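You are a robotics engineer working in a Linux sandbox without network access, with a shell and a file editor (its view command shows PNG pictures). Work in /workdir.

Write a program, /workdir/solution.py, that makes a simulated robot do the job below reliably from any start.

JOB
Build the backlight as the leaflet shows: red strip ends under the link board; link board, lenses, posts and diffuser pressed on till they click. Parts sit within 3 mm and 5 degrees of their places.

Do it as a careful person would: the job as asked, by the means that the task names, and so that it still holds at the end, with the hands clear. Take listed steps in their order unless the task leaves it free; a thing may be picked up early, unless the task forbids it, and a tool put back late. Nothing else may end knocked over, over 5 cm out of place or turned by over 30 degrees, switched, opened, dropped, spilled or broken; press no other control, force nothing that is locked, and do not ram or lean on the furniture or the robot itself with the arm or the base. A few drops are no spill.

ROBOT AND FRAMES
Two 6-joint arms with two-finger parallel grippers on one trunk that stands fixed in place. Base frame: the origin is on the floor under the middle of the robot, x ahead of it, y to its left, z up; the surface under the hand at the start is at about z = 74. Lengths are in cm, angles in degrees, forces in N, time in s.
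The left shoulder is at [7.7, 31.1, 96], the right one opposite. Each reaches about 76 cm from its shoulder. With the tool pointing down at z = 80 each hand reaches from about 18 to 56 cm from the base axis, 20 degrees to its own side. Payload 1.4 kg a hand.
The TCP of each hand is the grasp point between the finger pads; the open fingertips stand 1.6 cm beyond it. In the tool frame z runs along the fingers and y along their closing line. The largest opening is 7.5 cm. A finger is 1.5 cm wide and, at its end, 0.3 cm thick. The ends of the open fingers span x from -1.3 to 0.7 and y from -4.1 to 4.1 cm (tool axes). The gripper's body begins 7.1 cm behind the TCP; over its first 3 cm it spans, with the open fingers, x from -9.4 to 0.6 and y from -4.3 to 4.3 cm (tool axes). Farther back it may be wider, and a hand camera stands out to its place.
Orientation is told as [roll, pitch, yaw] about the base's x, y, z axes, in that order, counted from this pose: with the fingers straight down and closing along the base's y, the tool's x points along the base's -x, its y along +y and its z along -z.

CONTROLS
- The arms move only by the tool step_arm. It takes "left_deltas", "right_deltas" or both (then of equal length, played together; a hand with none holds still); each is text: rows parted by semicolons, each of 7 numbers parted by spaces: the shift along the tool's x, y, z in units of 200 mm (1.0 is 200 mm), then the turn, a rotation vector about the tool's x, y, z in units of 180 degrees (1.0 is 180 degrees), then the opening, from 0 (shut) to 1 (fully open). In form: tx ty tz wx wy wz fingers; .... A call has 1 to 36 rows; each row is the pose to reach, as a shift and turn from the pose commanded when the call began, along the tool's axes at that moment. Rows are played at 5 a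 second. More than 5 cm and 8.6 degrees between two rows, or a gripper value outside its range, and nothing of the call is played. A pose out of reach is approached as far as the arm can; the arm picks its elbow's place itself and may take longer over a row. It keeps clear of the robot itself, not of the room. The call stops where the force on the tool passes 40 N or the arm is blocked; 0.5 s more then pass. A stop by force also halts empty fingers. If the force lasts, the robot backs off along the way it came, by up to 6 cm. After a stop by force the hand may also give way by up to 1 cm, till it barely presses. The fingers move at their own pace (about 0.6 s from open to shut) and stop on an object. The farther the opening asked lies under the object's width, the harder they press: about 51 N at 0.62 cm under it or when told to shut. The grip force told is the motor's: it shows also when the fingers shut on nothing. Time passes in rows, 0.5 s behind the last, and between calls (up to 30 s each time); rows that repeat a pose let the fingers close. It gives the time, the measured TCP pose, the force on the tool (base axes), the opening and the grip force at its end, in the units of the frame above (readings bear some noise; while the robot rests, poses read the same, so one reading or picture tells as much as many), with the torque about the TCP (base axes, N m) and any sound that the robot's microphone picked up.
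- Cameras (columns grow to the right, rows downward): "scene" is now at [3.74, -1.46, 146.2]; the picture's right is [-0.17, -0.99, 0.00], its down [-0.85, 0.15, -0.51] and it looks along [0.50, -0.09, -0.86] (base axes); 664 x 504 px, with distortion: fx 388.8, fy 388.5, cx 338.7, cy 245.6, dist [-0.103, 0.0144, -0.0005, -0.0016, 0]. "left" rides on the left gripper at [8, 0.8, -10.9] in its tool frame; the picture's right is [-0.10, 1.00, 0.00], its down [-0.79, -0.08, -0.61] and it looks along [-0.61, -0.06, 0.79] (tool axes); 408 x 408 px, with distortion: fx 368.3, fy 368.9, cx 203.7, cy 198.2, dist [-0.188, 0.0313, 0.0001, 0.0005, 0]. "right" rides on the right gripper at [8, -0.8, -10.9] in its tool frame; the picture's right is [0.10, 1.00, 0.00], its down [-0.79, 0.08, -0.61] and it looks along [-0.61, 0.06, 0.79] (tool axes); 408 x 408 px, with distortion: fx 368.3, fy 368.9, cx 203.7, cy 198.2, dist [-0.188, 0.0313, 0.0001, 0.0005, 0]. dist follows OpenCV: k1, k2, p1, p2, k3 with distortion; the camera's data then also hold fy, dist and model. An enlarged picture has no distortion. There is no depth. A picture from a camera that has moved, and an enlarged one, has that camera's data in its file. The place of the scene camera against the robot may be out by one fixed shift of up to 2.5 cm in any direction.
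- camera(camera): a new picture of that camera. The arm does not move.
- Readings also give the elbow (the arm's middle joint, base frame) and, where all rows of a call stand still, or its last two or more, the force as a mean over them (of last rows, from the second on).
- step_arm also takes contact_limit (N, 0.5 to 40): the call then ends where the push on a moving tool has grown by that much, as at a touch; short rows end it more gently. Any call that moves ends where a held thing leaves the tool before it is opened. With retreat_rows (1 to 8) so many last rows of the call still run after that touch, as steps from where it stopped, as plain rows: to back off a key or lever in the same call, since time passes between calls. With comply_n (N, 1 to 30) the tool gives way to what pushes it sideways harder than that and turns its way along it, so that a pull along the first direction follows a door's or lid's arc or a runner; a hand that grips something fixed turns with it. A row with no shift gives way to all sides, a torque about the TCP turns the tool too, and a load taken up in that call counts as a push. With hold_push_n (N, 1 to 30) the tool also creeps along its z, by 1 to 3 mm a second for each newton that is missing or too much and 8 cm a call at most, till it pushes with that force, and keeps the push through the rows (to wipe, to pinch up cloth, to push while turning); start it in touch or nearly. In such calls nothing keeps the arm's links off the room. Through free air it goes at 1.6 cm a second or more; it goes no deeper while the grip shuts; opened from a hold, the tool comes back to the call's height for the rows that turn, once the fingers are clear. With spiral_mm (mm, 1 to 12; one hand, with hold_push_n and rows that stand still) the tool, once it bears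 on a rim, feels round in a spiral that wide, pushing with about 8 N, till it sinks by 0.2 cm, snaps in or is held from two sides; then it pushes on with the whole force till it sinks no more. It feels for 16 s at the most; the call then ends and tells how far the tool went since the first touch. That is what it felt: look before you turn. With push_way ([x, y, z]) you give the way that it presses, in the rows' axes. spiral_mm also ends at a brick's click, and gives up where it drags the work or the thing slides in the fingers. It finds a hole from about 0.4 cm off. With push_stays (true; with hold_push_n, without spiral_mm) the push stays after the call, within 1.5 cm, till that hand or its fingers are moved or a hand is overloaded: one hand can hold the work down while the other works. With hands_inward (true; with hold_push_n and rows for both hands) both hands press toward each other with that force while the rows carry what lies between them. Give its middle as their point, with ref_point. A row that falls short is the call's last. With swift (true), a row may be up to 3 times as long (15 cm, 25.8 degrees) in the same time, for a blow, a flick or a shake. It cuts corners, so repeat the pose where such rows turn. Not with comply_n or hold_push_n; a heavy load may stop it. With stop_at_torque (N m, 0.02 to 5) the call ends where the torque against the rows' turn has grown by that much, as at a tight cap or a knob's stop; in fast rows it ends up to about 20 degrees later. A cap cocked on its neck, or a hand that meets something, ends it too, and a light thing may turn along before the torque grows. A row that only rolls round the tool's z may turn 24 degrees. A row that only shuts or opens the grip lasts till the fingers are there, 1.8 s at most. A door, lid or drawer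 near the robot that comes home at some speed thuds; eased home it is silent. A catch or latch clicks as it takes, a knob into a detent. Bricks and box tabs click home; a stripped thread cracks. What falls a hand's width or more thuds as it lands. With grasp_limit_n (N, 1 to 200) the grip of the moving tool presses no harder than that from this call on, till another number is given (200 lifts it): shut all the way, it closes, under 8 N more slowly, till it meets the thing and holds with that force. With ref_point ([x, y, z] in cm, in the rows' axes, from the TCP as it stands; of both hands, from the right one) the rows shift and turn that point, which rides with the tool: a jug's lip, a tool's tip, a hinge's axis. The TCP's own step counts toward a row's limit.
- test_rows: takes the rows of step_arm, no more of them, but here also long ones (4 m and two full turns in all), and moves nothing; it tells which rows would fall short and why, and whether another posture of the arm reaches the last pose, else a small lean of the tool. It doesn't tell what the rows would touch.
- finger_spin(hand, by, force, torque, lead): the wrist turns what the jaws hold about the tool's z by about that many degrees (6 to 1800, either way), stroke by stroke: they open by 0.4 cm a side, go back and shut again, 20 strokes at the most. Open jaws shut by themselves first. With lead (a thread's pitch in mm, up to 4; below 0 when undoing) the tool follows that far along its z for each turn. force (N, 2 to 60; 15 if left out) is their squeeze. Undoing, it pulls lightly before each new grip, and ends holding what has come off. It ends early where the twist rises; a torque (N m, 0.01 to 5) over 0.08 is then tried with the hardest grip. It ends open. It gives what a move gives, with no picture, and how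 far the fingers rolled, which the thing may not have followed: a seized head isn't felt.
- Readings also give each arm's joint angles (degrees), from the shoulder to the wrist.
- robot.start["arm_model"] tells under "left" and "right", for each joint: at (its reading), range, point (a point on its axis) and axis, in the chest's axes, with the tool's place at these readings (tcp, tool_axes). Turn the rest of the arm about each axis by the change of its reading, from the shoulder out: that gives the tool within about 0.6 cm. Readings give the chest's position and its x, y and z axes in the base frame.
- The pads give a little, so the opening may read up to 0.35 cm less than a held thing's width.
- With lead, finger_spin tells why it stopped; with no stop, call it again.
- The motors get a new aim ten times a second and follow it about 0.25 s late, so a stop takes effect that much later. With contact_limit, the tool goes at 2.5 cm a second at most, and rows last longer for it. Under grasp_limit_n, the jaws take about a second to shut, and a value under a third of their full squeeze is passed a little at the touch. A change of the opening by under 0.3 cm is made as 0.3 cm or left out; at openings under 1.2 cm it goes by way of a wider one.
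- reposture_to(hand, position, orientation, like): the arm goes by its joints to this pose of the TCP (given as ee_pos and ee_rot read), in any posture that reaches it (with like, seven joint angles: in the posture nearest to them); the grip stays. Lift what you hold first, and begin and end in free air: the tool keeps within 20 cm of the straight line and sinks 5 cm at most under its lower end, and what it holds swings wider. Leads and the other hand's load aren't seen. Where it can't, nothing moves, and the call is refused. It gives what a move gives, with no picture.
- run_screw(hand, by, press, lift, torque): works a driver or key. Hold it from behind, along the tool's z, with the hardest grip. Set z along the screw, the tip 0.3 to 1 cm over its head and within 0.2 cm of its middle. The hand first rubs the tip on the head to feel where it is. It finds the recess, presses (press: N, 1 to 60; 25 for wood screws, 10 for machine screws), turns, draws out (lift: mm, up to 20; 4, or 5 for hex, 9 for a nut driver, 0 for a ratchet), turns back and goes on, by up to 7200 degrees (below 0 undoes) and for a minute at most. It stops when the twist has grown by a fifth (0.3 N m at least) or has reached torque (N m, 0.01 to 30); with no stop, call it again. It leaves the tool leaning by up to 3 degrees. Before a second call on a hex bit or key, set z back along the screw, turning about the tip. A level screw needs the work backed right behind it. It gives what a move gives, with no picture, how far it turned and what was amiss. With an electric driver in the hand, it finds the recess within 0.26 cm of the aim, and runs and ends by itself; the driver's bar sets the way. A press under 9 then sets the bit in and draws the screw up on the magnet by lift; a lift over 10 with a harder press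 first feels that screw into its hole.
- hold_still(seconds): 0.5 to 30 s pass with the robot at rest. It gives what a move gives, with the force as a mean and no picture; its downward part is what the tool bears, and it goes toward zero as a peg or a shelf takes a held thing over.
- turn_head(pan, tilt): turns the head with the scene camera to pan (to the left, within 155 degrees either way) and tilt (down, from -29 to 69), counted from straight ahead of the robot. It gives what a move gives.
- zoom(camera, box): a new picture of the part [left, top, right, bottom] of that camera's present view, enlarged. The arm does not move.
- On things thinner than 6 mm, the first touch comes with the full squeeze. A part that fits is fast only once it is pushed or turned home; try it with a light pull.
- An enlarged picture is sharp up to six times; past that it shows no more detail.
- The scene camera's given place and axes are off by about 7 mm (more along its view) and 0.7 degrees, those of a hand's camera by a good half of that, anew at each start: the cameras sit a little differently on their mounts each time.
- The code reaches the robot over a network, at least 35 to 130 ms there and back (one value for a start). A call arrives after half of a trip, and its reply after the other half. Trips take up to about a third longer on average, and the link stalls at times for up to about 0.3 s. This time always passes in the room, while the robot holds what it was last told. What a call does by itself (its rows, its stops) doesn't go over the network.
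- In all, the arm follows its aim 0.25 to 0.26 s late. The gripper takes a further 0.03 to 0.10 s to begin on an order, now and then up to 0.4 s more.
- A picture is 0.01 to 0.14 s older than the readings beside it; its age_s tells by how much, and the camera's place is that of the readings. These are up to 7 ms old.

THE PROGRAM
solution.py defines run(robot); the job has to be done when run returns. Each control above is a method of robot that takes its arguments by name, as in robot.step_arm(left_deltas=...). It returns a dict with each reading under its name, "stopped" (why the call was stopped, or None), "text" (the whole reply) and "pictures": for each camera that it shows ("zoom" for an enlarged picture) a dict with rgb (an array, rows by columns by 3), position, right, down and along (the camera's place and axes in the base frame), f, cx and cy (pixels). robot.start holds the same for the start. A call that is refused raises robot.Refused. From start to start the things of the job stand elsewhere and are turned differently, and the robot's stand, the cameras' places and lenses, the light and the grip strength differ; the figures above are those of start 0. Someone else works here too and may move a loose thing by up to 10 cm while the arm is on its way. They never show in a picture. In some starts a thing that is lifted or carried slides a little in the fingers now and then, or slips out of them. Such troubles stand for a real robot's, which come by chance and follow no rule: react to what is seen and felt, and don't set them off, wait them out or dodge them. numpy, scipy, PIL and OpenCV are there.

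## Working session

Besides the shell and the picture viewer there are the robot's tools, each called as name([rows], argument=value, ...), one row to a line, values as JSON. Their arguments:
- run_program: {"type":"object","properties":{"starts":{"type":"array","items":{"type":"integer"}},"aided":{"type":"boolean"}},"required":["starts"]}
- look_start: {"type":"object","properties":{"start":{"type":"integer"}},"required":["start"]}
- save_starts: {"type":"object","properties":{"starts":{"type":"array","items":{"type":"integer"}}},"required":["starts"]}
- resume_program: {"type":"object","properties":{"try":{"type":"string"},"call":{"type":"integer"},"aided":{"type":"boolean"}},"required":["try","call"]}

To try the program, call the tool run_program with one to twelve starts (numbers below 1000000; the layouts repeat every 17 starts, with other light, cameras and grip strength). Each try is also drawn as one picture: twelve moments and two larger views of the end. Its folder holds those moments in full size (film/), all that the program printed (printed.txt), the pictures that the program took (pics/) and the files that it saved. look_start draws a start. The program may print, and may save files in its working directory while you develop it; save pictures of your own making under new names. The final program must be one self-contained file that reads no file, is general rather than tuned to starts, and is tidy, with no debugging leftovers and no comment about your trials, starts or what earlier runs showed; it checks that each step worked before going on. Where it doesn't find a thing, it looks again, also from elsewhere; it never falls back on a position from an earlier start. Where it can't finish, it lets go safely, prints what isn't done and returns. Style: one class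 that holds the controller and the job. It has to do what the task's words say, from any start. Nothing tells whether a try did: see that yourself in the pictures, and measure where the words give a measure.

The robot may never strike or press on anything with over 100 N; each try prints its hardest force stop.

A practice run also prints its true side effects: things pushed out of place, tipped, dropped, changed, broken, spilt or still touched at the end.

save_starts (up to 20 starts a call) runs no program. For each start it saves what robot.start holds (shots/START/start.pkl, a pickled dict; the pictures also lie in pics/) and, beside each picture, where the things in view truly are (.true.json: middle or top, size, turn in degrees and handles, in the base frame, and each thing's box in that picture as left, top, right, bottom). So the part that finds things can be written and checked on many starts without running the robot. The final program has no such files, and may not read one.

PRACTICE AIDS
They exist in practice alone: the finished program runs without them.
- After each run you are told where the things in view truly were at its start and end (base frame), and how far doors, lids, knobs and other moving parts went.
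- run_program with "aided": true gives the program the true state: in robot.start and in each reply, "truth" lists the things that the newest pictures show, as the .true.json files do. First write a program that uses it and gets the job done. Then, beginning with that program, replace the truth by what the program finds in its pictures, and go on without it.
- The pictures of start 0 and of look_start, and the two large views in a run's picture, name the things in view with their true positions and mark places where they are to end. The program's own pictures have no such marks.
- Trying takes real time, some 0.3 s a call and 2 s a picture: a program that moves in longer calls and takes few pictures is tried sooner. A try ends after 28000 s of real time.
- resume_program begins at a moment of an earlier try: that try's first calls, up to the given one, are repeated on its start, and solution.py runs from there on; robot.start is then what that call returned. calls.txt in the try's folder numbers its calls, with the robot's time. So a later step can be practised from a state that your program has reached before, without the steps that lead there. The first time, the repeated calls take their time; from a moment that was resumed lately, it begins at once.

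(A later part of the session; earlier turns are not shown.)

```bash
cd /workdir; cat src/p2_models.py
```

```text
# ---------------------------------------------------------------- the parts
# Every part has its origin under its middle. The pan's socket is at its -x
# end and its label on its -y side; a strip's red end is at its -x end.

TABLE = 74.0
PAN_FLOOR, PAN_TOP, RIB_TOP, SOCKET_TOP = 0.45, 3.2, 1.08, 1.81
RIB_Y, SOCKET_X, SOCKET_Y = 4.2, -10.8, 1.7
STRIP_PINS, POST_PINS, LEDS = (-8.5, 7.0), (-5.0, 1.8, 8.6), (-6.0, -0.8, 4.4, 9.6)
STRIP_TOP, MAT_TOP = 0.18, 0.6
COVER_SPOTS = [(0, 0, 3.55), (0, 8.3, 4.45), (0, -8.3, 4.45), (13.3, 0, 4.45), (-13.3, 0, 4.45)]
PLATE_FRONT, PLATE_SIDE, PLATE_UNDERSIDE, PLATE_TOP = 16.8, 43.5, 80.1, 86.0    # the arms stand on this plate
FINGER_TIP = 1.6
PAD = np.array([(0.66, FINGER_TIP), (-0.5, FINGER_TIP), (-2.43, -0.8), (0.68, -0.8)])


def frame_sides(length, width, thickness):
    for side in (1, -1):
        yield span(0, length / 2), (side * (width / 2 - thickness), side * width / 2)
        yield (side * (length / 2 - thickness), side * length / 2), span(0, width / 2)


def hole(x, y, z, radius, shade):
    return cone(x, y, span(z, 0.001), (radius, radius), shade, shortest=0.05)


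def pan_shape():
    solids = [box(span(0, 13.4), span(0, 8.4), (0, PAN_FLOOR)),
              box(span(SOCKET_X, 0.77), span(0, 2.46), (PAN_FLOOR, SOCKET_TOP), DARK)]
    for sides, rim in zip(frame_sides(26.9, 16.91, 0.275), frame_sides(26.9, 16.91, 0.2)):
        wall = box(*sides, (PAN_FLOOR, PAN_TOP - 0.01), DARK, shortest=5, step=0.7)
        wall.edges = wall.edges[(abs(wall.edges[:, :3]) < (13.4, 8.4, 1)).all(axis=1)]
        solids += [wall, box(*rim, (PAN_TOP - 0.01, PAN_TOP), LIGHT, shortest=5, step=0.7)]
    for side in (1, -1):
        solids.append(box((-11.6, 11.2), span(side * RIB_Y, 0.55), (PAN_FLOOR, RIB_TOP)))
        solids += peg(SOCKET_X, side * SOCKET_Y, (SOCKET_TOP, 2.13, 2.32), (0.25, 0.09), YELLOW)
        for x in STRIP_PINS:
            solids += peg(x, side * RIB_Y, (RIB_TOP, 1.44, 1.58), (0.197, 0.093), YELLOW)
    for x in POST_PINS:
        solids += peg(x, 0, (PAN_FLOOR, 0.84, 1.05), (0.276, 0.115), DARK)
    return shape(solids)


def strip_shape():
    return shape([box((-11.52, 11.46), span(0, 0.892), (0, STRIP_TOP), LIGHT, shortest=1, step=0.45),
                  box((-11.49, -10.135), span(0, 0.782), (STRIP_TOP, 0.66), RED)]
                 + [hole(x, 0, STRIP_TOP, 0.285, DARK) for x in STRIP_PINS]
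                 + [piece for x in LEDS for piece in peg(x, 0, (STRIP_TOP, 0.295, 0.465), (0.284, 0.156), YELLOW)])


def board_shape():
    return shape([box(span(0, 0.795), span(0, 5.1), (0, 0.32), GREEN, shortest=1)]
                 + [box(span(0, 0.788), span(y, 0.88), (0.32, 1.07), BEIGE, creases=0.3) for y in (-4.19, 0, 4.19)]
                 + [hole(0, y, 0.32, 0.31, tuple(-part for part in GREEN)) for y in (-SOCKET_Y, SOCKET_Y)])


def lens_shape():
    return shape([cone(0, 0, (0, 0.82), (0.9, 0.9), ANY, creases=1.0, sides=32),
                  cone(0, 0, (0.82, 1.05), (0.87, 0.5), sides=12)])


def post_shape():
    tip = cone(0, 0, (1.2, 2.7), (0.45, 0.15), ANY, step=0.15)
    tip.edges = tip.edges[tip.edges[:, 2] > 1.21]
    return shape([cone(0, 0, (0, 1.2), (0.655, 0.655), ANY, creases=1.0, sides=24, step=0.15), tip])


def diffuser_shape():
    return shape([box(span(0, 12.74), span(0, 7.74), (1.09, 1.1), LIGHT, step=0.7), box(span(0, 13), span(0, 8), (0.9, 1.09))]
                 + [box(xs, ys, (0, 2), DARK, shortest=5, step=0.7) for xs, ys in frame_sides(27.8, 17.8, 1.16)])


def finger_shape(side):
    """One finger, with the origin on the tool's z axis when it is shut."""
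    def ring(z, back, thickness, front=0.67):
        return [(front, 0, z), (front, side * thickness, z), (back, side * 0.6 * thickness, z), (back, 0, z)]
    end = solid(ring(-0.8, -2.43, 0.68), ring(FINGER_TIP, -0.5, 0.27), DARK, step=0.12)
    end.edges = end.edges[end.edges[:, 2] > -0.7]
    return shape([end, solid(ring(-7.5, -8, 3.7, 0.75), ring(-0.7, -2.5, 0.75, 0.75))])


RACK = [(span(-9.6, 0.6), span(0, 5)), (span(9.6, 0.6), span(0, 5)), (span(0, 9), span(0, 0.4))]
SHAPES = {"pan": pan_shape(), "strip": strip_shape(), "board": board_shape(), "lens": lens_shape(),
          "post": post_shape(), "diffuser": diffuser_shape(),
          "mat": shape([box(span(0, 12.5), span(0, 7.5), (0, MAT_TOP), BLACK, shortest=5, step=0.7)]),
          "rack": shape([box(*bar, (0, top), YELLOW, shortest=1.3, step=0.45) for bar, top in zip(RACK, (1.2, 1.2, 0.4))])}
COUNT = {"pan": 1, "diffuser": 1, "mat": 1, "rack": 1, "strip": 2, "board": 1, "lens": 8, "post": 3}
# The larger things as seen from above: at what height, and which colours fill which rectangles.
PATTERNS = {"pan": (2, [("light", [(span(0, 13.2), span(0, 8.2))])]),
            "diffuser": (1.3, [("white", [(span(0, 12.6), span(0, 7.6))])]),
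            "mat": (0.6, [("dark", [(span(0, 12.5), span(0, 7.5))])]),
            "rack": (0.9, [("wood", RACK)]),
            "strip": (0.2, [("white", [((-10, 11.5), span(0, 0.8))]), ("red", [(span(-10.75, 0.6), span(0, 0.7))])]),
            "board": (0.3, [("green", [(span(0, 0.7), span(y, 1.1)) for y in (-2.1, 2.1)])])}
FINGERS = {side: finger_shape(side) for side in (1, -1)}
PALM = shape([box((-9.4, 1.2), span(0, 12), (-10, -6.3))])
GRIPPER = shape([box((-10, 1.2), span(0, 6.4), (-25, -6.6)), box((1, 10), span(0, 3), (-14, -9))])
LIMBS = [shape([box(span(0, 5.5), span(0, 5.5), (-5, length + 5))]) for length in (UPPER_ARM, norm(FOREARM), WRIST)]
PAN_MOUTH = shape([box(span(0, 13.5), span(0, 8.5), (PAN_TOP - 0.01, PAN_TOP))])
PLATE = shape([box((-17, PLATE_FRONT), span(0, PLATE_SIDE), (PLATE_UNDERSIDE, PLATE_TOP))])


def right_way_up(picture, camera, where):
    """Whether a lens shows its dark hole just when its pose says so."""
    face = carry(where, 0.5 * Z) + 0.45 * Z
    rings = face + np.array([0.2, 0.65])[:, None, None] * turns(15)[:, :3, 0]
    inner, outer = np.median(sample(picture.smooth, project(picture, carry(inverse(camera), rings)))[..., 1], axis=1)
    return abs(where[2, 2]) < 0.8 or (inner < 0.86 * outer) == (where[2, 2] < 0)


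def seats():
    """The leaflet's steps: each part's kind and its place in the pan's frame."""
    steps = [("strip", (0, side * RIB_Y, RIB_TOP)) for side in (1, -1)] + [("board", (SOCKET_X, 0, SOCKET_TOP))]
    steps += [("lens", (x, side * RIB_Y, RIB_TOP + STRIP_TOP)) for side in (1, -1) for x in LEDS]
    steps += [("post", (x, 0, PAN_FLOOR)) for x in POST_PINS] + [("diffuser", (0, 0, PAN_TOP - 0.9))]
    return [Record(kind=kind, local=pose(place), thing=None) for kind, place in steps]


@functools.lru_cache(maxsize=None)
def turns(step):
    return np.array([pose(axes=spin(degrees * Z)) for degrees in range(0, 360, step)])


SYMMETRY = {"strip": turns(360), "board": turns(180), "diffuser": turns(180), "lens": turns(15), "post": turns(15)}
ROUND = {"lens": (0.9, 0.82, 1.05), "post": (0.65, 1.2, 2.7)}    # radius, height of the cylinder, whole height
# From what tilt a part that is let go falls safely upright, onto its side, or upside down.
SAFE_TILT = {"strip": (45, 0, 0), "board": (42, 15, 0), "diffuser": (5, 0, 0), "lens": (36, 14, 14), "post": (24, 13, 0)}
# How high over its seat a part begins to be guided, how high it stays till it is pressed, and how hard that may take.
ENTRY = {"strip": 0.5, "board": 0.5, "lens": 0.28, "post": 0.55, "diffuser": 0.75}
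UNPRESSED = {"strip": 0.08, "board": 0.18, "lens": 0.16, "post": 0.16, "diffuser": 0.2}
PUSH = {"strip": 5, "board": 34, "lens": 18, "post": 30, "diffuser": 5}


# ---------------------------------------------------------------- heights

CELL, MAP_CORNER, MAP_SIZE = 0.2, np.array([0.0, -90.0]), np.array([480, 900])


def cell_of(points):
    return np.clip(np.rint((points[..., :2] - MAP_CORNER) / CELL).astype(int), 0, MAP_SIZE - 1)


def height_at(heights, points):
    cells = cell_of(points)
    return heights[cells[..., 0], cells[..., 1]]


def stamp(heights, body, where, margin=0.1):
    """Raises a map of heights to the top of a shape."""
    for piece in body.solids:
        corners = carry(where, piece.corners)
        low, high = cell_of(corners.min(axis=0) - margin), cell_of(corners.max(axis=0) + margin) + 1
        normals = piece.normals @ where[:3, :3].T
        spots = MAP_CORNER + CELL * np.moveaxis(np.mgrid[low[0]:high[0], low[1]:high[1]], 0, -1)
        room = piece.offsets + normals @ where[:3, 3] + margin * norm(normals[:, :2]) - spots @ normals[:, :2].T
        rise = np.where(abs(normals[:, 2]) < 1e-6, 1e-6, normals[:, 2])
        top = np.minimum((room / rise)[..., rise > 0].min(axis=-1), corners[:, 2].max())
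        patch = heights[low[0]:high[0], low[1]:high[1]]
        patch[:] = np.where(top >= (room / rise)[..., rise < 0].max(axis=-1), np.maximum(patch, top), patch)
    return heights


def clearance(heights, tools, points):
    """How far points that ride with each tool pose stay above the heights."""
    spots = carry_each(tools, points)
    return (spots[..., 2] - height_at(heights, spots)).min(axis=-1)


def beds(kind, places, heights):
    """How high a part would lie at each place, lengthwise along its x; infinite where it would not lie safely."""
    width, length = np.sort(abs(SHAPES[kind].corners[:, :2]).max(axis=0)) + 1.4
    xs = np.arange(-length, length, CELL if kind == "strip" else 0.6)
    under = np.array([height_at(heights, carry_each(places, xs[:, None] * X + y * Y))
                      for y in np.linspace(-width, width, int(2 * width) + 1)])
    level = under.max(axis=(0, 2))
    borne = under > level[:, None] - 0.08
    if kind == "strip":    # it may bridge two edges
        safe = np.all([borne[..., abs(xs - end) < 3].any(axis=2) for end in (-7.3, 7.3)], axis=(0, 1))
    else:
        safe = borne.all(axis=(0, 2)) & (abs(abs(level - TABLE - MAT_TOP / 2) - MAT_TOP / 2) < 0.1)
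    return np.where(safe & (level < TABLE + PAN_TOP + 0.2), level, np.inf)


def settle(body, where, heights):
    """Lowers a shape onto the heights and lets it tip, with its middle kept over one spot."""
    for _ in range(3):
        middle = carry(where, body.middle)
        points = carry(where, body.points) - middle
        needs = height_at(heights, middle + points) - points[:, 2]
        level, *slope = linprog((1, 0, 0), -np.c_[np.ones(len(points)), points[:, :2]], -needs,
                                bounds=[(None, None), (-0.3, 0.3), (-0.3, 0.3)]).x
        axes = swing(Z, np.array([-slope[0], -slope[1], 1])) @ where[:3, :3]
        where = pose((*middle[:2], level) - axes @ body.middle, axes)
        if norm(slope) < 0.15:
            break
    return where


# ---------------------------------------------------------------- grasps

@functools.lru_cache(maxsize=None)
def finger_points(opening, closed=None):
    """Points round both fingers, with room to spare that grows away from their tips."""
    points = []
    for step, back in enumerate(np.arange(0, 8.8, 0.3)):
        spare, whole_ring = 0.1 * back, step < 3 or step % 4 == 0
        outer = opening / 2 + np.interp(back, (0, 2.4, 8.7), (0.35, 0.85, 3.0)) + spare
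        points += [(x, side * y, FINGER_TIP - back) for side in (1, -1)
                   for x in np.linspace(0.67 + spare, -0.5 - 0.8 * back - spare, 2 + 2 * whole_ring)
                   for y in np.linspace((closed or opening) / 2 + 0.15, outer, 2 + whole_ring)]
    return np.array(points)


def face_points(xs, ys, z):
    """Points on a rectangle; along its rim they lie so close that no thin wall gets between them."""
    columns, rows = (enumerate(np.linspace(a, b, int((b - a) / 0.45) + 2)) for a, b in (xs, ys))
    return [(x, y, z) for (i, x), (j, y) in itertools.product(columns, rows) if x in xs or y in ys or i % 4 == j % 4 == 0]


BODY_POINTS = np.array([*face_points((-10, 1.2), (-5, 5), -6.6), *face_points((2, 9.8), (-2.8, 2.8), -9.2),
                        *itertools.product((2, 6, 9.8), np.linspace(-2.8, 2.8, 5), (-12.8,)),
                        *itertools.product((-10, -4, 1.2), (-6.4, 0, 6.4), (-10, -13, -16, -19, -22))])


def hand_points(opening, closed=None):
    return np.vstack([finger_points(opening, closed), BODY_POINTS])


def overreach(tools, points):
    """How far ahead each tool pose must move for the points that ride with it to clear the plate and the shoulders."""
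    x, y, z = np.moveaxis(carry_each(tools, points), -1, 0)
    rear = points[:, 2] < -9    # these lie well outside the camera and the wrist
    spare, headroom = np.where(rear, -0.2, 0.9), np.where(rear, -1.5, 1.2)
    plate = (abs(y) < PLATE_SIDE + 1) & (z > PLATE_UNDERSIDE) & (z < PLATE_TOP + headroom)
    shoulders = 6 + np.sqrt(np.maximum((6.3 + spare) ** 2 - (abs(y) - 30) ** 2, 0))
    return np.maximum(np.where(plate, PLATE_FRONT + spare, shoulders * (z < 100)) - x, 0).max(axis=-1)


def skirting(tools, points, margin=0.0):
    """A row of tool poses, moved ahead round the plate; the ends no farther than they must."""
    shifts, wide = overreach(tools, points), overreach(shifted(tools, -margin * X), points)
    shifts[1:-1] = np.max([wide[:-2], wide[1:-1], wide[2:]], axis=0)
    return shifted(tools, shifts[:, None] * X)


def cramp(hand, tool, force):
    """A cost for pressing down in a pose, high where the soft arm would have to aim into the plate or past a limit."""
    joints = solve_joints(hand, tool)
    aims = joints + np.outer((0.5, 1), bends(hand, joints, force))
    short = overreach(np.array([forward(hand, aim) for aim in aims]), hand_points(2.5)).max()
    return min(20 * short, 12 + 3 * short) + 3 * max(-joint_margin(aims).min(), 0)


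def leaning_pad(lean):
    """A tool that closes along y and leans about it, with the lowest part of its pads at the origin."""
    axes = spin(-lean * Y) @ DOWN
    mix = np.stack(np.meshgrid(np.linspace(0, 1, 41), np.linspace(0, 1, 41)), -1).reshape(-1, 2, 1)
    flat = ((PAD[0] + mix[:, 0] * (PAD[1] - PAD[0])) * (1 - mix[:, 1])
            + (PAD[3] + mix[:, 0] * (PAD[2] - PAD[3])) * mix[:, 1])
    spots = np.insert(flat, 1, 0, axis=1) @ axes.T
    lowest = spots[:, 2].min()
    return pose((-np.average(spots[:, 0], weights=np.maximum(lowest + 0.5 - spots[:, 2], 0)), 0, -lowest), axes)


LEANING_PADS = np.array([leaning_pad(lean) for lean in range(-48, 79, 6)])


def handles(kind, where):
    """Where a part can be pinched, in its own frame.

    Each handle is the point for the lowest part of the pads, the closing line, the way
    up, the width, how far above the point the pads may stay, and a cost.
    """
    up = where[2, :3]
    if kind in ROUND:
        radius, height, whole = ROUND[kind]
        level = unit(np.cross(up, Z) + 1e-6 * X)
        if abs(up[2]) > 0.7:
            point, up = (0.17 * Z, Z) if up[2] > 0 else ((height + 0.05) * Z, -Z)
            return [(point, spin(degrees * Z) @ level, up, 2 * radius, 0.22, 0) for degrees in range(0, 180, 15)]
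        side = np.cross(Z, level)
        return [(height / 2 * Z - (radius - 0.17) * up, level, up, 2 * radius, 0.18, 0),
                (whole / 2 * Z - (radius - 0.17) * side, Z, side, whole, 0.1, 5)]
    if kind == "strip":
        return ([((x, 0, -0.37), Y, Z, 1.8, 0.4, (x / 4) ** 2) for x in np.arange(-7.5, 8, 1.5)]
                + [((-10.76, y, 0.27), X, Z, 1.28, 0.06, 8 + 4 * abs(y)) for y in (0, -0.35, 0.35)])
    if kind == "board":
        side = X * np.sign(up[0] + 1e-6)
        return [handle for y in (0, -4.18, 4.18) for handle in
                [((0, y, 0.15), X, Z, 1.6, 0.25, abs(y)), ((0, y, 0.55) - 0.6 * side, Z, side, 1.1, 0.25, 2 + abs(y))]
                + [((x, y, 0.4), Y, Z, 1.72, 0.12, 3 + abs(y) + 4 * abs(x)) for x in (0, -0.35, 0.35)]]
    return ([((x, y, 1.25), Y, Z, 1.16, 0.2, abs(x) / 3) for x in (0, -4, 4, -8, 8) for y in (-8.32, 8.32)]
            + [((x, y, 1.25), X, Z, 1.16, 0.2, 2 + abs(y) / 3) for y in (0, -4, 4) for x in (-13.32, 13.32)])


def grasps(kind, where, heights):
    """All tool poses that can pinch a part among the heights round it."""
    found, all_heights = [], stamp(heights.copy(), SHAPES[kind], where)
    for point, line, up, width, slack, cost in handles(kind, where):
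        slant = abs(where[2, :3] @ line)
        if slant > 0.3:
            continue
        tools = np.concatenate([where @ pose(point, np.array([np.cross(way, up), way, up]).T) @ LEANING_PADS
                                for way in (line, -line)])
        tools = tools[(tools[:, 2, 2] < -0.6) & (clearance(all_heights, tools, BODY_POINTS) > 0.3)]
        for extra, aside, squeeze in ((1.4, 0, 0), (0.8, 0, 1), (0.45, 0, 3), (0.6, 0.3, 6), (0.6, -0.3, 6)):
            moved = shifted(tools, aside * where[:3, :3] @ np.cross(line, up))
            rises = np.maximum(0.02 - clearance(heights, moved, finger_points(width + extra, width)), 0)
            fits = rises <= slack
            found += [Record(hold=inverse(where) @ shifted(tool, rise * Z), width=width, opening=width + extra,
                             cost=cost + squeeze + 3 * rise + 6 * slant, thin=rise > 0.25)
                      for tool, rise in zip(moved[fits], rises[fits])]
            tools = tools[~fits]
    return found


def poises(kind, hold, opening):
    """Ways to set a held part down at the origin, lengthwise along x: the tool's pose, the part's pose at rest, a cost."""
    body, found = SHAPES[kind], []
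    for lean in range(-36, 49, 6):
        leaning = pose(axes=spin(-lean * Y) @ DOWN) @ inverse(hold)
        up = leaning[2, :3]
        stable = [Z, unit(up * (1, kind in ROUND, 0) + 1e-6 * X), -Z]
        for flips, (way, limit) in enumerate(zip(stable, SAFE_TILT[kind])):
            part = pose(axes=spin(np.clip(90 - angle(leaning[:3, :3] @ way, Y), -12, 12) * X)) @ leaning
            tilt = angle(part[2, :3], way)
            if tilt >= limit:
                continue
            corners = carry(part, body.corners)
            foot = corners[corners[:, 2].argmin()]
            rest = pose(foot, swing(part[:3, :3] @ way, Z)) @ pose(-foot) @ part
            lowest = min(foot[2], carry(part @ hold, hand_points(opening))[:, 2].min() - 0.03)
            rest[2, 3] += lowest - carry(rest, body.corners)[:, 2].min()
            middle = carry(rest, body.middle)
            fall = carry(part, body.middle)[2] - middle[2]
            if fall < 0.75:
                lengthwise = heading(rest[:3, int(kind == "board")])
                origin = pose(axes=spin(-lengthwise * Z)) @ pose((-middle[0], -middle[1], -lowest))
                found.append(Record(tool=origin @ part @ hold, rest=origin @ rest, flips=flips,
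                                    cost=16 * flips + 3 * (tilt / limit) ** 2 + 6 * max(fall, 0)))
    return sorted(found, key=lambda poise: poise.cost)


def strain(hand, joints, tools):
    """A cost for each posture: infinite out of reach, high near a joint's limit or at a steep lean."""
    margin = joint_margin(joints)
    cost = (np.degrees(np.arccos(np.clip(-tools[..., 2, 2], -1, 1))) / 22) ** 2 + (joints[..., 5] / 90) ** 2
    cost += 12 / np.maximum(margin + 1, 0.1) + (np.maximum(joints[..., 0] - 50, 0) / 12) ** 2
    cost += (np.maximum(58 - joints[..., 2], 0) / 18) ** 2    # a stretched arm is hard to set finely
    cost += (np.maximum(joints[..., 2] - 148, 0) / 3) ** 2    # a folded one comes near itself
    return np.where((margin > 1.5) & (joints[..., 0] < 75) & (SIDE[hand] * tools[..., 1, 3] < 24), cost, np.inf)
```

```bash
cd /workdir; cat src/p3_base.py
```

```text
# ---------------------------------------------------------------- the robot

FULL_OPENING = 7.5
# A joint truly stands off its reading by an offset, by flex under weight, by backlash, and by a drifting rest.
JOINT_ERROR_MEAN = np.array([[0] * 6, [0, 0.05, 0.05, 0.38, 0.2, 0], [0.13, 0.04, 0, 0.02, 0.05, 0.06], [0] * 6])
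JOINT_ERROR_SPREAD = np.array([[0.7, 0.7, 0.9, 1.7, 1.4, 2.0], [0.01, 0.03, 0.08, 0.2, 0.5, 0.3],
                               [0.06, 0.03, 0.03, 0.04, 0.05, 0.06], [0.08, 0.06, 0.06, 0.12, 0.12, 0.15]])
BASE_SPREAD = np.array([0.9, 0.4, 0.5, 0.2, 0.6, 0.1])
# Doubts, as spreads of a pose: of a loose part that is not quite where it was, and of a held one.
ASTRAY = np.array([0.6, 0.6, 0.25, 6, 6, 10])
CREPT, SLID = np.array([0.03, 0.01, 0.03, 0.2, 0.6, 0.2]), np.array([0.35, 0.03, 0.35, 2, 10, 2])
DETOUR, DRAG = 8, 5.0    # cost of setting a part down on its way; length of a drag
PARKED = {"left": pose((26, 43, 100), DOWN), "right": pose((18, -55, 100), spin(-60 * Z) @ DOWN)}
ASIDE = {"left": np.array([38, 30, 92.0]), "right": np.array([36, -50, 92.0])}    # where a hand waits with a part
CLEAR_SPOT = np.array([38.0, 0.0, 0.0])    # a path that would meet a tall thing is bent toward this spot
CRUISE, APPROACH = TABLE + 6, 4.6          # lowest height on the way across; height of the first look over a goal
FARTHEST = 81.0                            # no hand gets to a part that lies farther ahead
HOVER = 0.55                               # height over its entry at which a part is lined up
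SIGHT = np.array([-0.45, 0.0, 0.89])       # tool axes: where a hand camera sees well, just ahead of the fingers
TILES = [[u, v, u + 224, v + 170] for v in (100, 250) for u in (30, 235, 440)]    # of the scene camera's view


class Backlight:
    """Controller and job. One Kalman filter holds the errors of arms and cameras and the poses of all parts."""

    def __init__(self, robot):
        self.robot = robot
        self.reply = robot.start
        self.clicks = 0
        self.covariance = np.zeros((0, 0))
        self.nodes, self.numbers = [], itertools.count()
        self.head = self.pan = None
        self.ground = np.full(MAP_SIZE, TABLE, np.float32)
        self.bare, self.beyond = np.zeros((2, *MAP_SIZE), bool)
        self.arms = {hand: self.new_arm(hand) for hand in SIDE}
        self.seats = seats()
        self.setbacks, self.mishaps, self.detour = [], 0, DETOUR
        self.rolls = itertools.cycle((0, 70, -70))
        self.up_to_date = self.oriented = self.closed = False

    def note(self, text):
        print(f"{self.reply['time_s']:4.0f} s  {text}")

    def call(self, control, **arguments):
        """Calls a control of the robot, keeps its readings and listens for clicks."""
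        try:
            reply = getattr(self.robot, control)(**arguments)
        except self.robot.Refused as refusal:
            raise RuntimeError(f"{control} was refused: {refusal}") from refusal
        heard = str(reply.get("heard"))
        self.clicks += ("snap" in heard or "click" in heard) - ("pop" in heard)
        if "left_ee_pos" in reply:
            self.reply = reply
        return reply

    def attempt(self, step, *arguments):
        """Tries a step and notes what goes wrong in it. Tells whether it went through."""
        try:
            step(*arguments)
        except RuntimeError as mishap:
            self.note(mishap)
            return False
        return True

    # ------------------------------------------------------------ what is known

    def new_node(self, kind, covariance, **fields):
        old, size = len(self.covariance), len(covariance)
        self.covariance = np.pad(self.covariance, (0, size))
        self.covariance[old:, old:] = covariance
        node = Record(number=next(self.numbers), kind=kind, slots=np.arange(old, old + size), **fields)
        self.nodes.append(node)
        return node

    def new_thing(self, kind, local, spread, parent=None):
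        return self.new_node(kind, np.diag(np.square(spread)), local=local, parent=parent)

    def new_arm(self, hand):
        tool = self.read_tool(hand)
        joints = solve_joints(hand, tool)
        base = self.new_thing("base", pose(shoulder(hand)), BASE_SPREAD)
        arm = self.new_node("arm", np.diag(JOINT_ERROR_SPREAD.ravel() ** 2), hand=hand, parent=base, joints=joints,
                            aim=joints, aim_known=True, errors=JOINT_ERROR_MEAN.copy(), slack=np.zeros(6),
                            trail=TRAIL.copy(), opening=FULL_OPENING, grasp=None)
        arm.lens = prepare(self.robot.start["pictures"][hand])
        arm.mount = inverse(tool) @ arm.lens.told
        arm.camera = self.new_thing("camera", arm.mount, [0.3] * 3 + [0.35] * 3, arm)
        return arm

    def forget(self, node):
        keep = np.setdiff1d(np.arange(len(self.covariance)), node.slots)
        self.covariance = self.covariance[np.ix_(keep, keep)]
        self.nodes.remove(node)
        for other in self.nodes:
            other.slots = np.searchsorted(keep, other.slots)

    def loosen(self, node, spread):
        self.covariance[node.slots, node.slots] += np.square(spread)

    def reattach(self, thing, parent, where, spread):
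        """Gives a thing a new parent and a pose (in the base frame) that owes nothing to earlier pictures."""
        thing.parent, thing.local = parent, inverse(self.where(parent)) @ where
        self.covariance[thing.slots, :] = self.covariance[:, thing.slots] = 0
        self.loosen(thing, spread)

    def tie(self, thing, witness):
        """A thing on the table whose place was told by a camera or a hand shares that one's error."""
        point = thing.local[:3, 3]
        sight = point - self.where(witness)[:3, 3] if witness.kind == "camera" else Z
        rows = self.sensitivity(witness, point)
        rows[:3] -= np.outer(sight / sight[2], rows[2])
        rows[3:5] = 0
        shared = rows @ self.covariance
        self.covariance[thing.slots, :] += shared
        self.covariance[:, thing.slots] += shared.T
        self.covariance[np.ix_(thing.slots, thing.slots)] += shared @ rows.T

    def error_terms(self, arm, joints):
        return np.array([np.ones(6), weight_torques(arm.hand, joints), arm.slack, np.ones(6)])

    def joint_errors(self, arm, joints):
        return (arm.errors * self.error_terms(arm, joints)).sum(axis=0)

    def footing(self, arm):
        """Takes the arm's nominal poses to true ones."""
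        return arm.parent.local @ pose(-shoulder(arm.hand))

    def true_joints(self, arm, tools):
        return solve_joints(arm.hand, inverse(self.footing(arm)) @ tools)

    def motor_joints(self, arm, tool):
        """The joint readings at which the tool truly has this pose."""
        joints = self.true_joints(arm, tool)
        return joints - self.joint_errors(arm, joints)

    def where(self, node):
        if node is None:
            return np.eye(4)
        if node.kind == "arm":
            return self.footing(node) @ forward(node.hand, node.joints + self.joint_errors(node, node.joints))
        return self.where(node.parent) @ node.local

    def sensitivity(self, node, point):
        """How a node moves, as a twist about a point, with each unknown of the filter."""
        rows = np.zeros((6, len(self.covariance)))
        while node is not None:
            if node.kind == "arm":
                points, axes, _ = linkage(node.hand, node.joints + self.joint_errors(node, node.joints))
                columns = twist_columns(axes, carry(self.footing(node), points), point)
                rows[:, node.slots] = np.hstack([columns * term for term in self.error_terms(node, node.joints)])
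            else:
                axes = self.where(node.parent)[:3, :3]
                rows[:3, node.slots[:3]] = axes
                rows[:, node.slots[3:]] = twist_columns(axes.T, self.where(node)[:3, 3], point)
            node = node.parent
        return rows

    def absorb(self, fit):
        self.loosen(fit.node, fit.doubt)
        gain = self.covariance @ fit.sensitivity.T @ np.linalg.inv(np.eye(6) + fit.information @ fit.spread)
        change = gain @ fit.pull
        self.covariance -= gain @ fit.information @ fit.sensitivity @ self.covariance
        self.covariance = (self.covariance + self.covariance.T) / 2
        for node in self.nodes:
            if node.kind == "arm":
                node.errors += change[node.slots].reshape(4, 6)
            else:
                node.local = nudged(node.local, change[node.slots])

    # ------------------------------------------------------------ looking

    def things(self, *kinds):
        return [node for node in self.nodes if node.kind in (kinds or SHAPES)]

    def fingers(self, arm, nearer=0.0):
        half = self.reply[arm.hand + "_width"] / 2 - nearer
        return [(FINGERS[side], self.where(arm) @ pose(side * half * Y)) for side in (1, -1)]

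    def robot_shapes(self, camera):
        """The shapes of the robot that may hide something from a camera."""
        if camera is not self.head:
            return self.fingers(camera.parent, 0.04) + [(PALM, self.where(camera.parent))]
        found = [(PLATE, np.eye(4))]
        for arm in self.arms.values():
            points = carry(self.footing(arm), linkage(arm.hand, arm.joints)[0])
            found += [(limb, pose(a, swing(Z, b - a))) for limb, a, b in zip(LIMBS, points[1:], points[2:])]
            found += self.fingers(arm) + [(GRIPPER, self.where(arm))]
        return found

    def screens(self, picture, node):
        """The shapes that may stand between the camera and a thing."""
        eye, found = self.where(picture.camera)[:3, 3], self.robot_shapes(picture.camera)
        sight = unit(self.where(node)[:3, 3] - eye)
        for thing in self.things():
            body, where = SHAPES[thing.kind], self.where(thing)
            if thing is not node and norm(np.cross(where[:3, 3] - eye, sight)) < body.radius + SHAPES[node.kind].radius:
                found.append((body, where))
        return found

    def compare(self, picture, node, doubt=0, body=None, where=None):
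        """Matches a node with a picture; doubt is a spread added to its own for this search."""
        finger = body is not None
        body, where = (body, where) if finger else (SHAPES[node.kind], self.where(node))
        camera = self.where(picture.camera) @ picture.turned
        if not inside(picture, project(picture, carry(inverse(camera) @ where, body.edges[::5, :3]))).any():
            return None
        rows = self.sensitivity(node, where[:3, 3]) - self.sensitivity(picture.camera, where[:3, 3])
        doubt = np.zeros(len(node.slots)) + doubt
        own = rows[:, node.slots] * doubt
        spread = rows @ self.covariance @ rows.T + own @ own.T + np.diag([0.015] * 3 + [0.06] * 3) ** 2
        fit = match(picture, camera, body, where, spread, [] if finger else self.screens(picture, node))
        if fit:
            fit.node, fit.doubt, fit.sensitivity, fit.spread = node, doubt, rows, spread
            if node.kind == "lens" and node.parent is None and not right_way_up(picture, camera, nudged(where, fit.twist)):
                fit.share *= 0.6
            if node.kind == "board":    # its shaded sides seldom show
                fit.share *= 1.15
        return fit

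    def observe(self, picture, node, doubt=0, least=0.62, **finger):
        """Takes in what a picture shows of a node. Tells whether it is there, or None where it is out of sight."""
        fit = self.compare(picture, node, doubt, **finger)
        if not fit or fit.count < 24:
            return None
        if fit.share < least or fit.surprise > 30:
            return False
        self.absorb(fit)
        return True

    def snap(self, arm, point=None, half=95):
        """A picture of a hand's camera: its whole view, or enlarged round a point."""
        if point is None:
            picture = self.call("camera", camera=arm.hand)["pictures"][arm.hand]
        else:
            pixel = project(arm.lens, carry(inverse(self.where(arm.camera)), point))
            pixel = np.clip(pixel, half, arm.lens.size - 1 - half).astype(int).tolist()
            box_ = [middle + side * half for side in (-1, 1) for middle in pixel]
            picture = self.call("zoom", camera=arm.hand, box=box_)["pictures"]["zoom"]
        picture = prepare(picture)
        picture.camera, picture.turned = arm.camera, np.eye(4)
        return picture

    def take_in(self, picture, but=None):
        """Observes the things in a picture, the large ones first, and drops small ones that are plainly not there."""
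        for thing in sorted(self.things(), key=lambda thing: (thing is not self.pan, -SHAPES[thing.kind].radius)):
            if thing is not but and self.observe(picture, thing) is False and thing.kind in ROUND and not thing.parent:
                if self.observe(picture, thing, ASTRAY, least=0.7) is False:
                    self.forget(thing)
                    self.up_to_date &= self.missing(thing.kind) <= 0

    def look_at(self, arm, thing, point=None, half=95):
        """Takes in a new picture, with one thing last. Tells whether that one is there, or None."""
        picture = self.snap(arm, point, half)
        fit = self.compare(picture, thing)
        if fit and fit.share < 0.5:    # the arm may not have come to rest yet
            self.call("hold_still", seconds=2)
            self.track(arm, solve_joints(arm.hand, self.read_tool(arm.hand)))
            picture = self.snap(arm, point, half)
        self.take_in(picture, thing)
        return picture, self.observe(picture, thing)

    # ------------------------------------------------------------ moving

    def read_tool(self, hand):
        turn = Rotation.from_euler("xyz", self.reply[hand + "_ee_rot"], degrees=True).as_matrix()
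        return pose(self.reply[hand + "_ee_pos"], turn @ DOWN)

    def track(self, arm, joints):
        """Takes new joint readings: backlash is taken up, and the drifting errors lose their memory."""
        change = joints - arm.joints
        arm.joints, arm.slack = joints, np.clip(arm.slack - change / 0.2, -1, 1)
        kept = np.exp(-np.minimum(abs(change), 0.5) / 3 - norm(change) / 40)
        slots = arm.slots[-6:]
        arm.errors[-1] *= kept
        self.covariance[slots, :] *= kept[:, None]
        self.covariance[:, slots] *= kept
        self.covariance[slots, slots] += (1 - kept ** 2) * JOINT_ERROR_SPREAD[-1] ** 2

    def play(self, arm, path):
        """Plays joint aims, one to a row."""
        for first in range(0, len(path), 36):
            rows, back = path[first:first + 36], inverse(forward(arm.hand, arm.aim))
            steps = [back @ forward(arm.hand, joints) for joints in rows]
            numbers = [(*step[:3, 3] / 20, *spin_of(step) / 180, arm.opening / FULL_OPENING) for step in steps]
            text = ";".join(" ".join(f"{number:.6f}" for number in row) for row in numbers)
            reply = self.call("step_arm", **{arm.hand + "_deltas": text})
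            joints = solve_joints(arm.hand, self.read_tool(arm.hand))
            if len(rows) > 1:
                self.track(arm, joints - rows[-1] + rows[-2])
            self.track(arm, joints)
            arm.aim = rows[-1]
            if reply["stopped"]:    # both arms then aim at where they are
                for each in self.arms.values():
                    each.aim, each.aim_known = each.joints, False
                raise RuntimeError(f"the {arm.hand} arm stopped: {reply['stopped']}")
            if self.fell_short():
                arm.aim, arm.aim_known = rows[self.fell_short() - 1], False
                raise RuntimeError(f"a pose is out of the {arm.hand} arm's reach")

    def fell_short(self):
        """The number of the row at which the last move ended for want of reach, or 0."""
        found = re.search(r"out of reach[^\n]*?rows? (\d+)", self.reply["text"])
        return int(found[1]) if found else 0

    def rows_along(self, arm, corners, pace=1.0):
        """Rows along a line of joint aims, easing in and out."""
        corners = np.array([arm.aim, *corners])
        tools = [forward(arm.hand, joints) for joints in corners]
        lengths = [max(norm(b[:3, 3] - a[:3, 3]) / 4.2, norm(spin_of(inverse(a) @ b)) / 7.4, abs(step).max() / 9, 1e-6)
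                   for a, b, step in zip(tools, tools[1:], np.diff(corners, axis=0))]
        along = np.r_[0, np.cumsum(lengths)] / pace
        count = int(np.ceil(along[-1] + min(2, 3 * along[-1])))
        speeds = np.minimum(1, 0.35 * np.minimum(np.arange(count) + 1, count - np.arange(count)))
        while speeds.sum() < along[-1] and count > 1:
            speeds = np.insert(speeds, len(speeds) // 2, 1)
        marks = np.cumsum(speeds) / speeds.sum() * along[-1]
        return list(np.array([np.interp(marks, along, column) for column in corners.T]).T)

    def reach(self, arm, goal, via=(), pace=1.0, free=True):
        """Brings the joint readings to a goal, aiming past it by what each joint trails."""
        before, last_leg = arm.joints, goal - (via[-1] if len(via) else arm.joints)
        way = (last_leg > 0).astype(int)
        ahead = arm.trail[way, range(6)]
        aim = np.where(abs(last_leg) > 0.04, goal + np.sign(last_leg) * ahead, goal if len(via) else arm.aim)
        rows = self.rows_along(arm, np.clip([*via, aim], JOINT_LOW + 0.3, JOINT_HIGH - 0.3), pace)
        self.play(arm, rows + rows[-1:])
        if free and not len(via):
            slid = (arm.joints - before) * np.sign(last_leg) > 0.08
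            surplus = np.clip((arm.aim - arm.joints) * np.sign(last_leg), -0.3, TRAIL[0] + 0.7) - ahead
            arm.trail[way, range(6)] += np.where(slid, 0.3 * surplus, 0.6 * np.maximum(surplus, 0) * (abs(last_leg) > 0.04))

    def glide(self, arm, tool, pace=0.6, free=True):
        """A straight move of the tool to a true pose; a free one gives way to the robot's plate."""
        start, points = self.where(arm), self.bulk(arm)
        twist = twist_to(tool, start)
        tools = np.array([nudged(start, twist * part) for part in np.linspace(0, 1, 13)])
        if free and overreach(tools[1:], points).max() > 0.3:
            tools = skirting(tools, points)
        else:
            tools = tools[::12 // min(int(norm(twist[:3]) / 3) + 1, 4)]
        *via, goal = (self.motor_joints(arm, step) for step in tools[1:])
        self.reach(arm, goal, via, pace, free)

    def bulk(self, arm):
        """Points round a hand and what it holds, in the tool's frame."""
        if not arm.grasp:
            return hand_points(arm.opening)
        thing = arm.grasp.thing
        return np.vstack([hand_points(arm.grasp.width), carry(thing.local, SHAPES[thing.kind].points)])

    def travel(self, arm, tool):
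        """Up, across and down to a true pose, round the robot's plate and the tall things."""
        self.regain_aim(arm)
        points = self.bulk(arm)
        tool = shifted(tool, overreach(tool, points) * X)
        start, goal = self.true_joints(arm, np.array([self.where(arm), tool]))
        count = int(abs(goal - start).max() / 6) + 1
        step = twist_to(tool, self.where(arm))
        if norm(step * (1, 1, 0, 0.2, 0.2, 0.2)) < 2:
            return self.glide(arm, tool) if norm(step) > 0.01 else None
        tools = self.footing(arm) @ [forward(arm.hand, joints) for joints in np.linspace(start, goal, count + 1)]
        tools[:, 2, 3] = np.linspace(tools[0, 2, 3], tools[-1, 2, 3], count + 1)
        lifts = np.maximum(CRUISE - carry_each(tools, points)[..., 2].min(axis=1), 0)
        tools[:, 2, 3] += lifts
        ways, bends = unit((CLEAR_SPOT - tools[:, :3, 3]) * (1, 0.5, 0)), np.zeros(count + 1)
        for _ in range(14):
            bends[1:-1] += (clearance(self.ground, shifted(tools, ways * bends[:, None]), points) < 0)[1:-1]
        bends[1:-1] = np.max([bends[1:-1] + 1.5 * (bends[1:-1] > 0), bends[:-2] - 1, bends[2:] - 1], axis=0)
        via = [self.motor_joints(arm, step) for step in skirting(shifted(tools, ways * bends[:, None]), points, 2)]
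        return self.reach(arm, self.motor_joints(arm, tool), via[int(lifts[0] < 0.3):len(via) - int(lifts[-1] < 0.3)])

    def park(self, arm):
        """Takes a hand out of the way of the other one and of the scene camera."""
        now, goal = self.where(arm), PARKED[arm.hand]
        if arm.grasp:
            turn = heading(ASIDE[arm.hand] - shoulder(arm.hand)) - SIDE[arm.hand] * arm.joints[0]
            goal = pose(ASIDE[arm.hand], spin(turn * Z) @ now[:3, :3])
        if norm(goal[:3, 3] - now[:3, 3]) > 4:
            self.travel(arm, goal)

    def park_both(self):
        for arm in self.arms.values():
            self.park(arm)

    def go(self, arm, tool):
        """Travels to a true pose, with the other hand out of the way."""
        for other in self.arms.values():
            if other is not arm:
                self.park(other)
        self.travel(arm, tool)

    def regain_aim(self, arm):
        """After a stop the robot's own aim is unknown; a move by joints, in free air, sets it anew."""
        if not arm.aim_known:
            joints = np.clip(arm.joints, JOINT_LOW + 2, JOINT_HIGH - 2)
            tool = shifted(forward(arm.hand, joints), 0.5 * Z)
            turn = Rotation.from_matrix(tool[:3, :3] @ DOWN).as_euler("xyz", degrees=True)
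            self.call("reposture_to", hand=arm.hand, position=tool[:3, 3].tolist(), orientation=turn.tolist(),
                      like=list(self.reply[arm.hand + "_joint angles"]))
            arm.aim, arm.aim_known = solve_joints(arm.hand, tool), True
            self.track(arm, solve_joints(arm.hand, self.read_tool(arm.hand)))

    def grip(self, arm, opening, rows=4):
        arm.opening = float(np.clip(opening, 0, FULL_OPENING))
        self.play(arm, [arm.aim] * rows)
        return self.reply[arm.hand + "_width"]

    def levers(self, arm, point):
        points, axes, _ = linkage(arm.hand, arm.joints + self.joint_errors(arm, arm.joints))
        return twist_columns(axes, carry(self.footing(arm), points), point)

    def trim(self, arm, point, miss, drop=0.0):
        """Takes out a small level miss of a point by the wrist alone, while the shoulder may lower it."""
        levers = self.levers(arm, point)
        rows = levers[[0, 1, 5], 3:] * [[1], [1], [0.1]]
        change = np.linalg.solve(rows.T @ rows + 1e-4 * np.eye(3), rows.T @ (miss[0], miss[1], 0.1 * miss[5]))
        self.reach(arm, arm.joints + np.r_[0, -drop / levers[2, 1], 0, change], pace=0.4 if drop else 1, free=not drop)

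    def lowered(self, arm, where, drop):
        """Where a pose that rides with the hand gets to when the shoulder alone lowers it."""
        lever = self.levers(arm, where[:3, 3])[:, 1]
        return nudged(where, -drop * lever / lever[2])

    def loaded(self, arm, force):
        return bends(arm.hand, arm.joints + self.joint_errors(arm, arm.joints), force)

    def push(self, arm, force, rows=3):
        path = self.rows_along(arm, [arm.joints + self.loaded(arm, force)], 0.5)
        self.play(arm, path + path[-1:] * rows)
```

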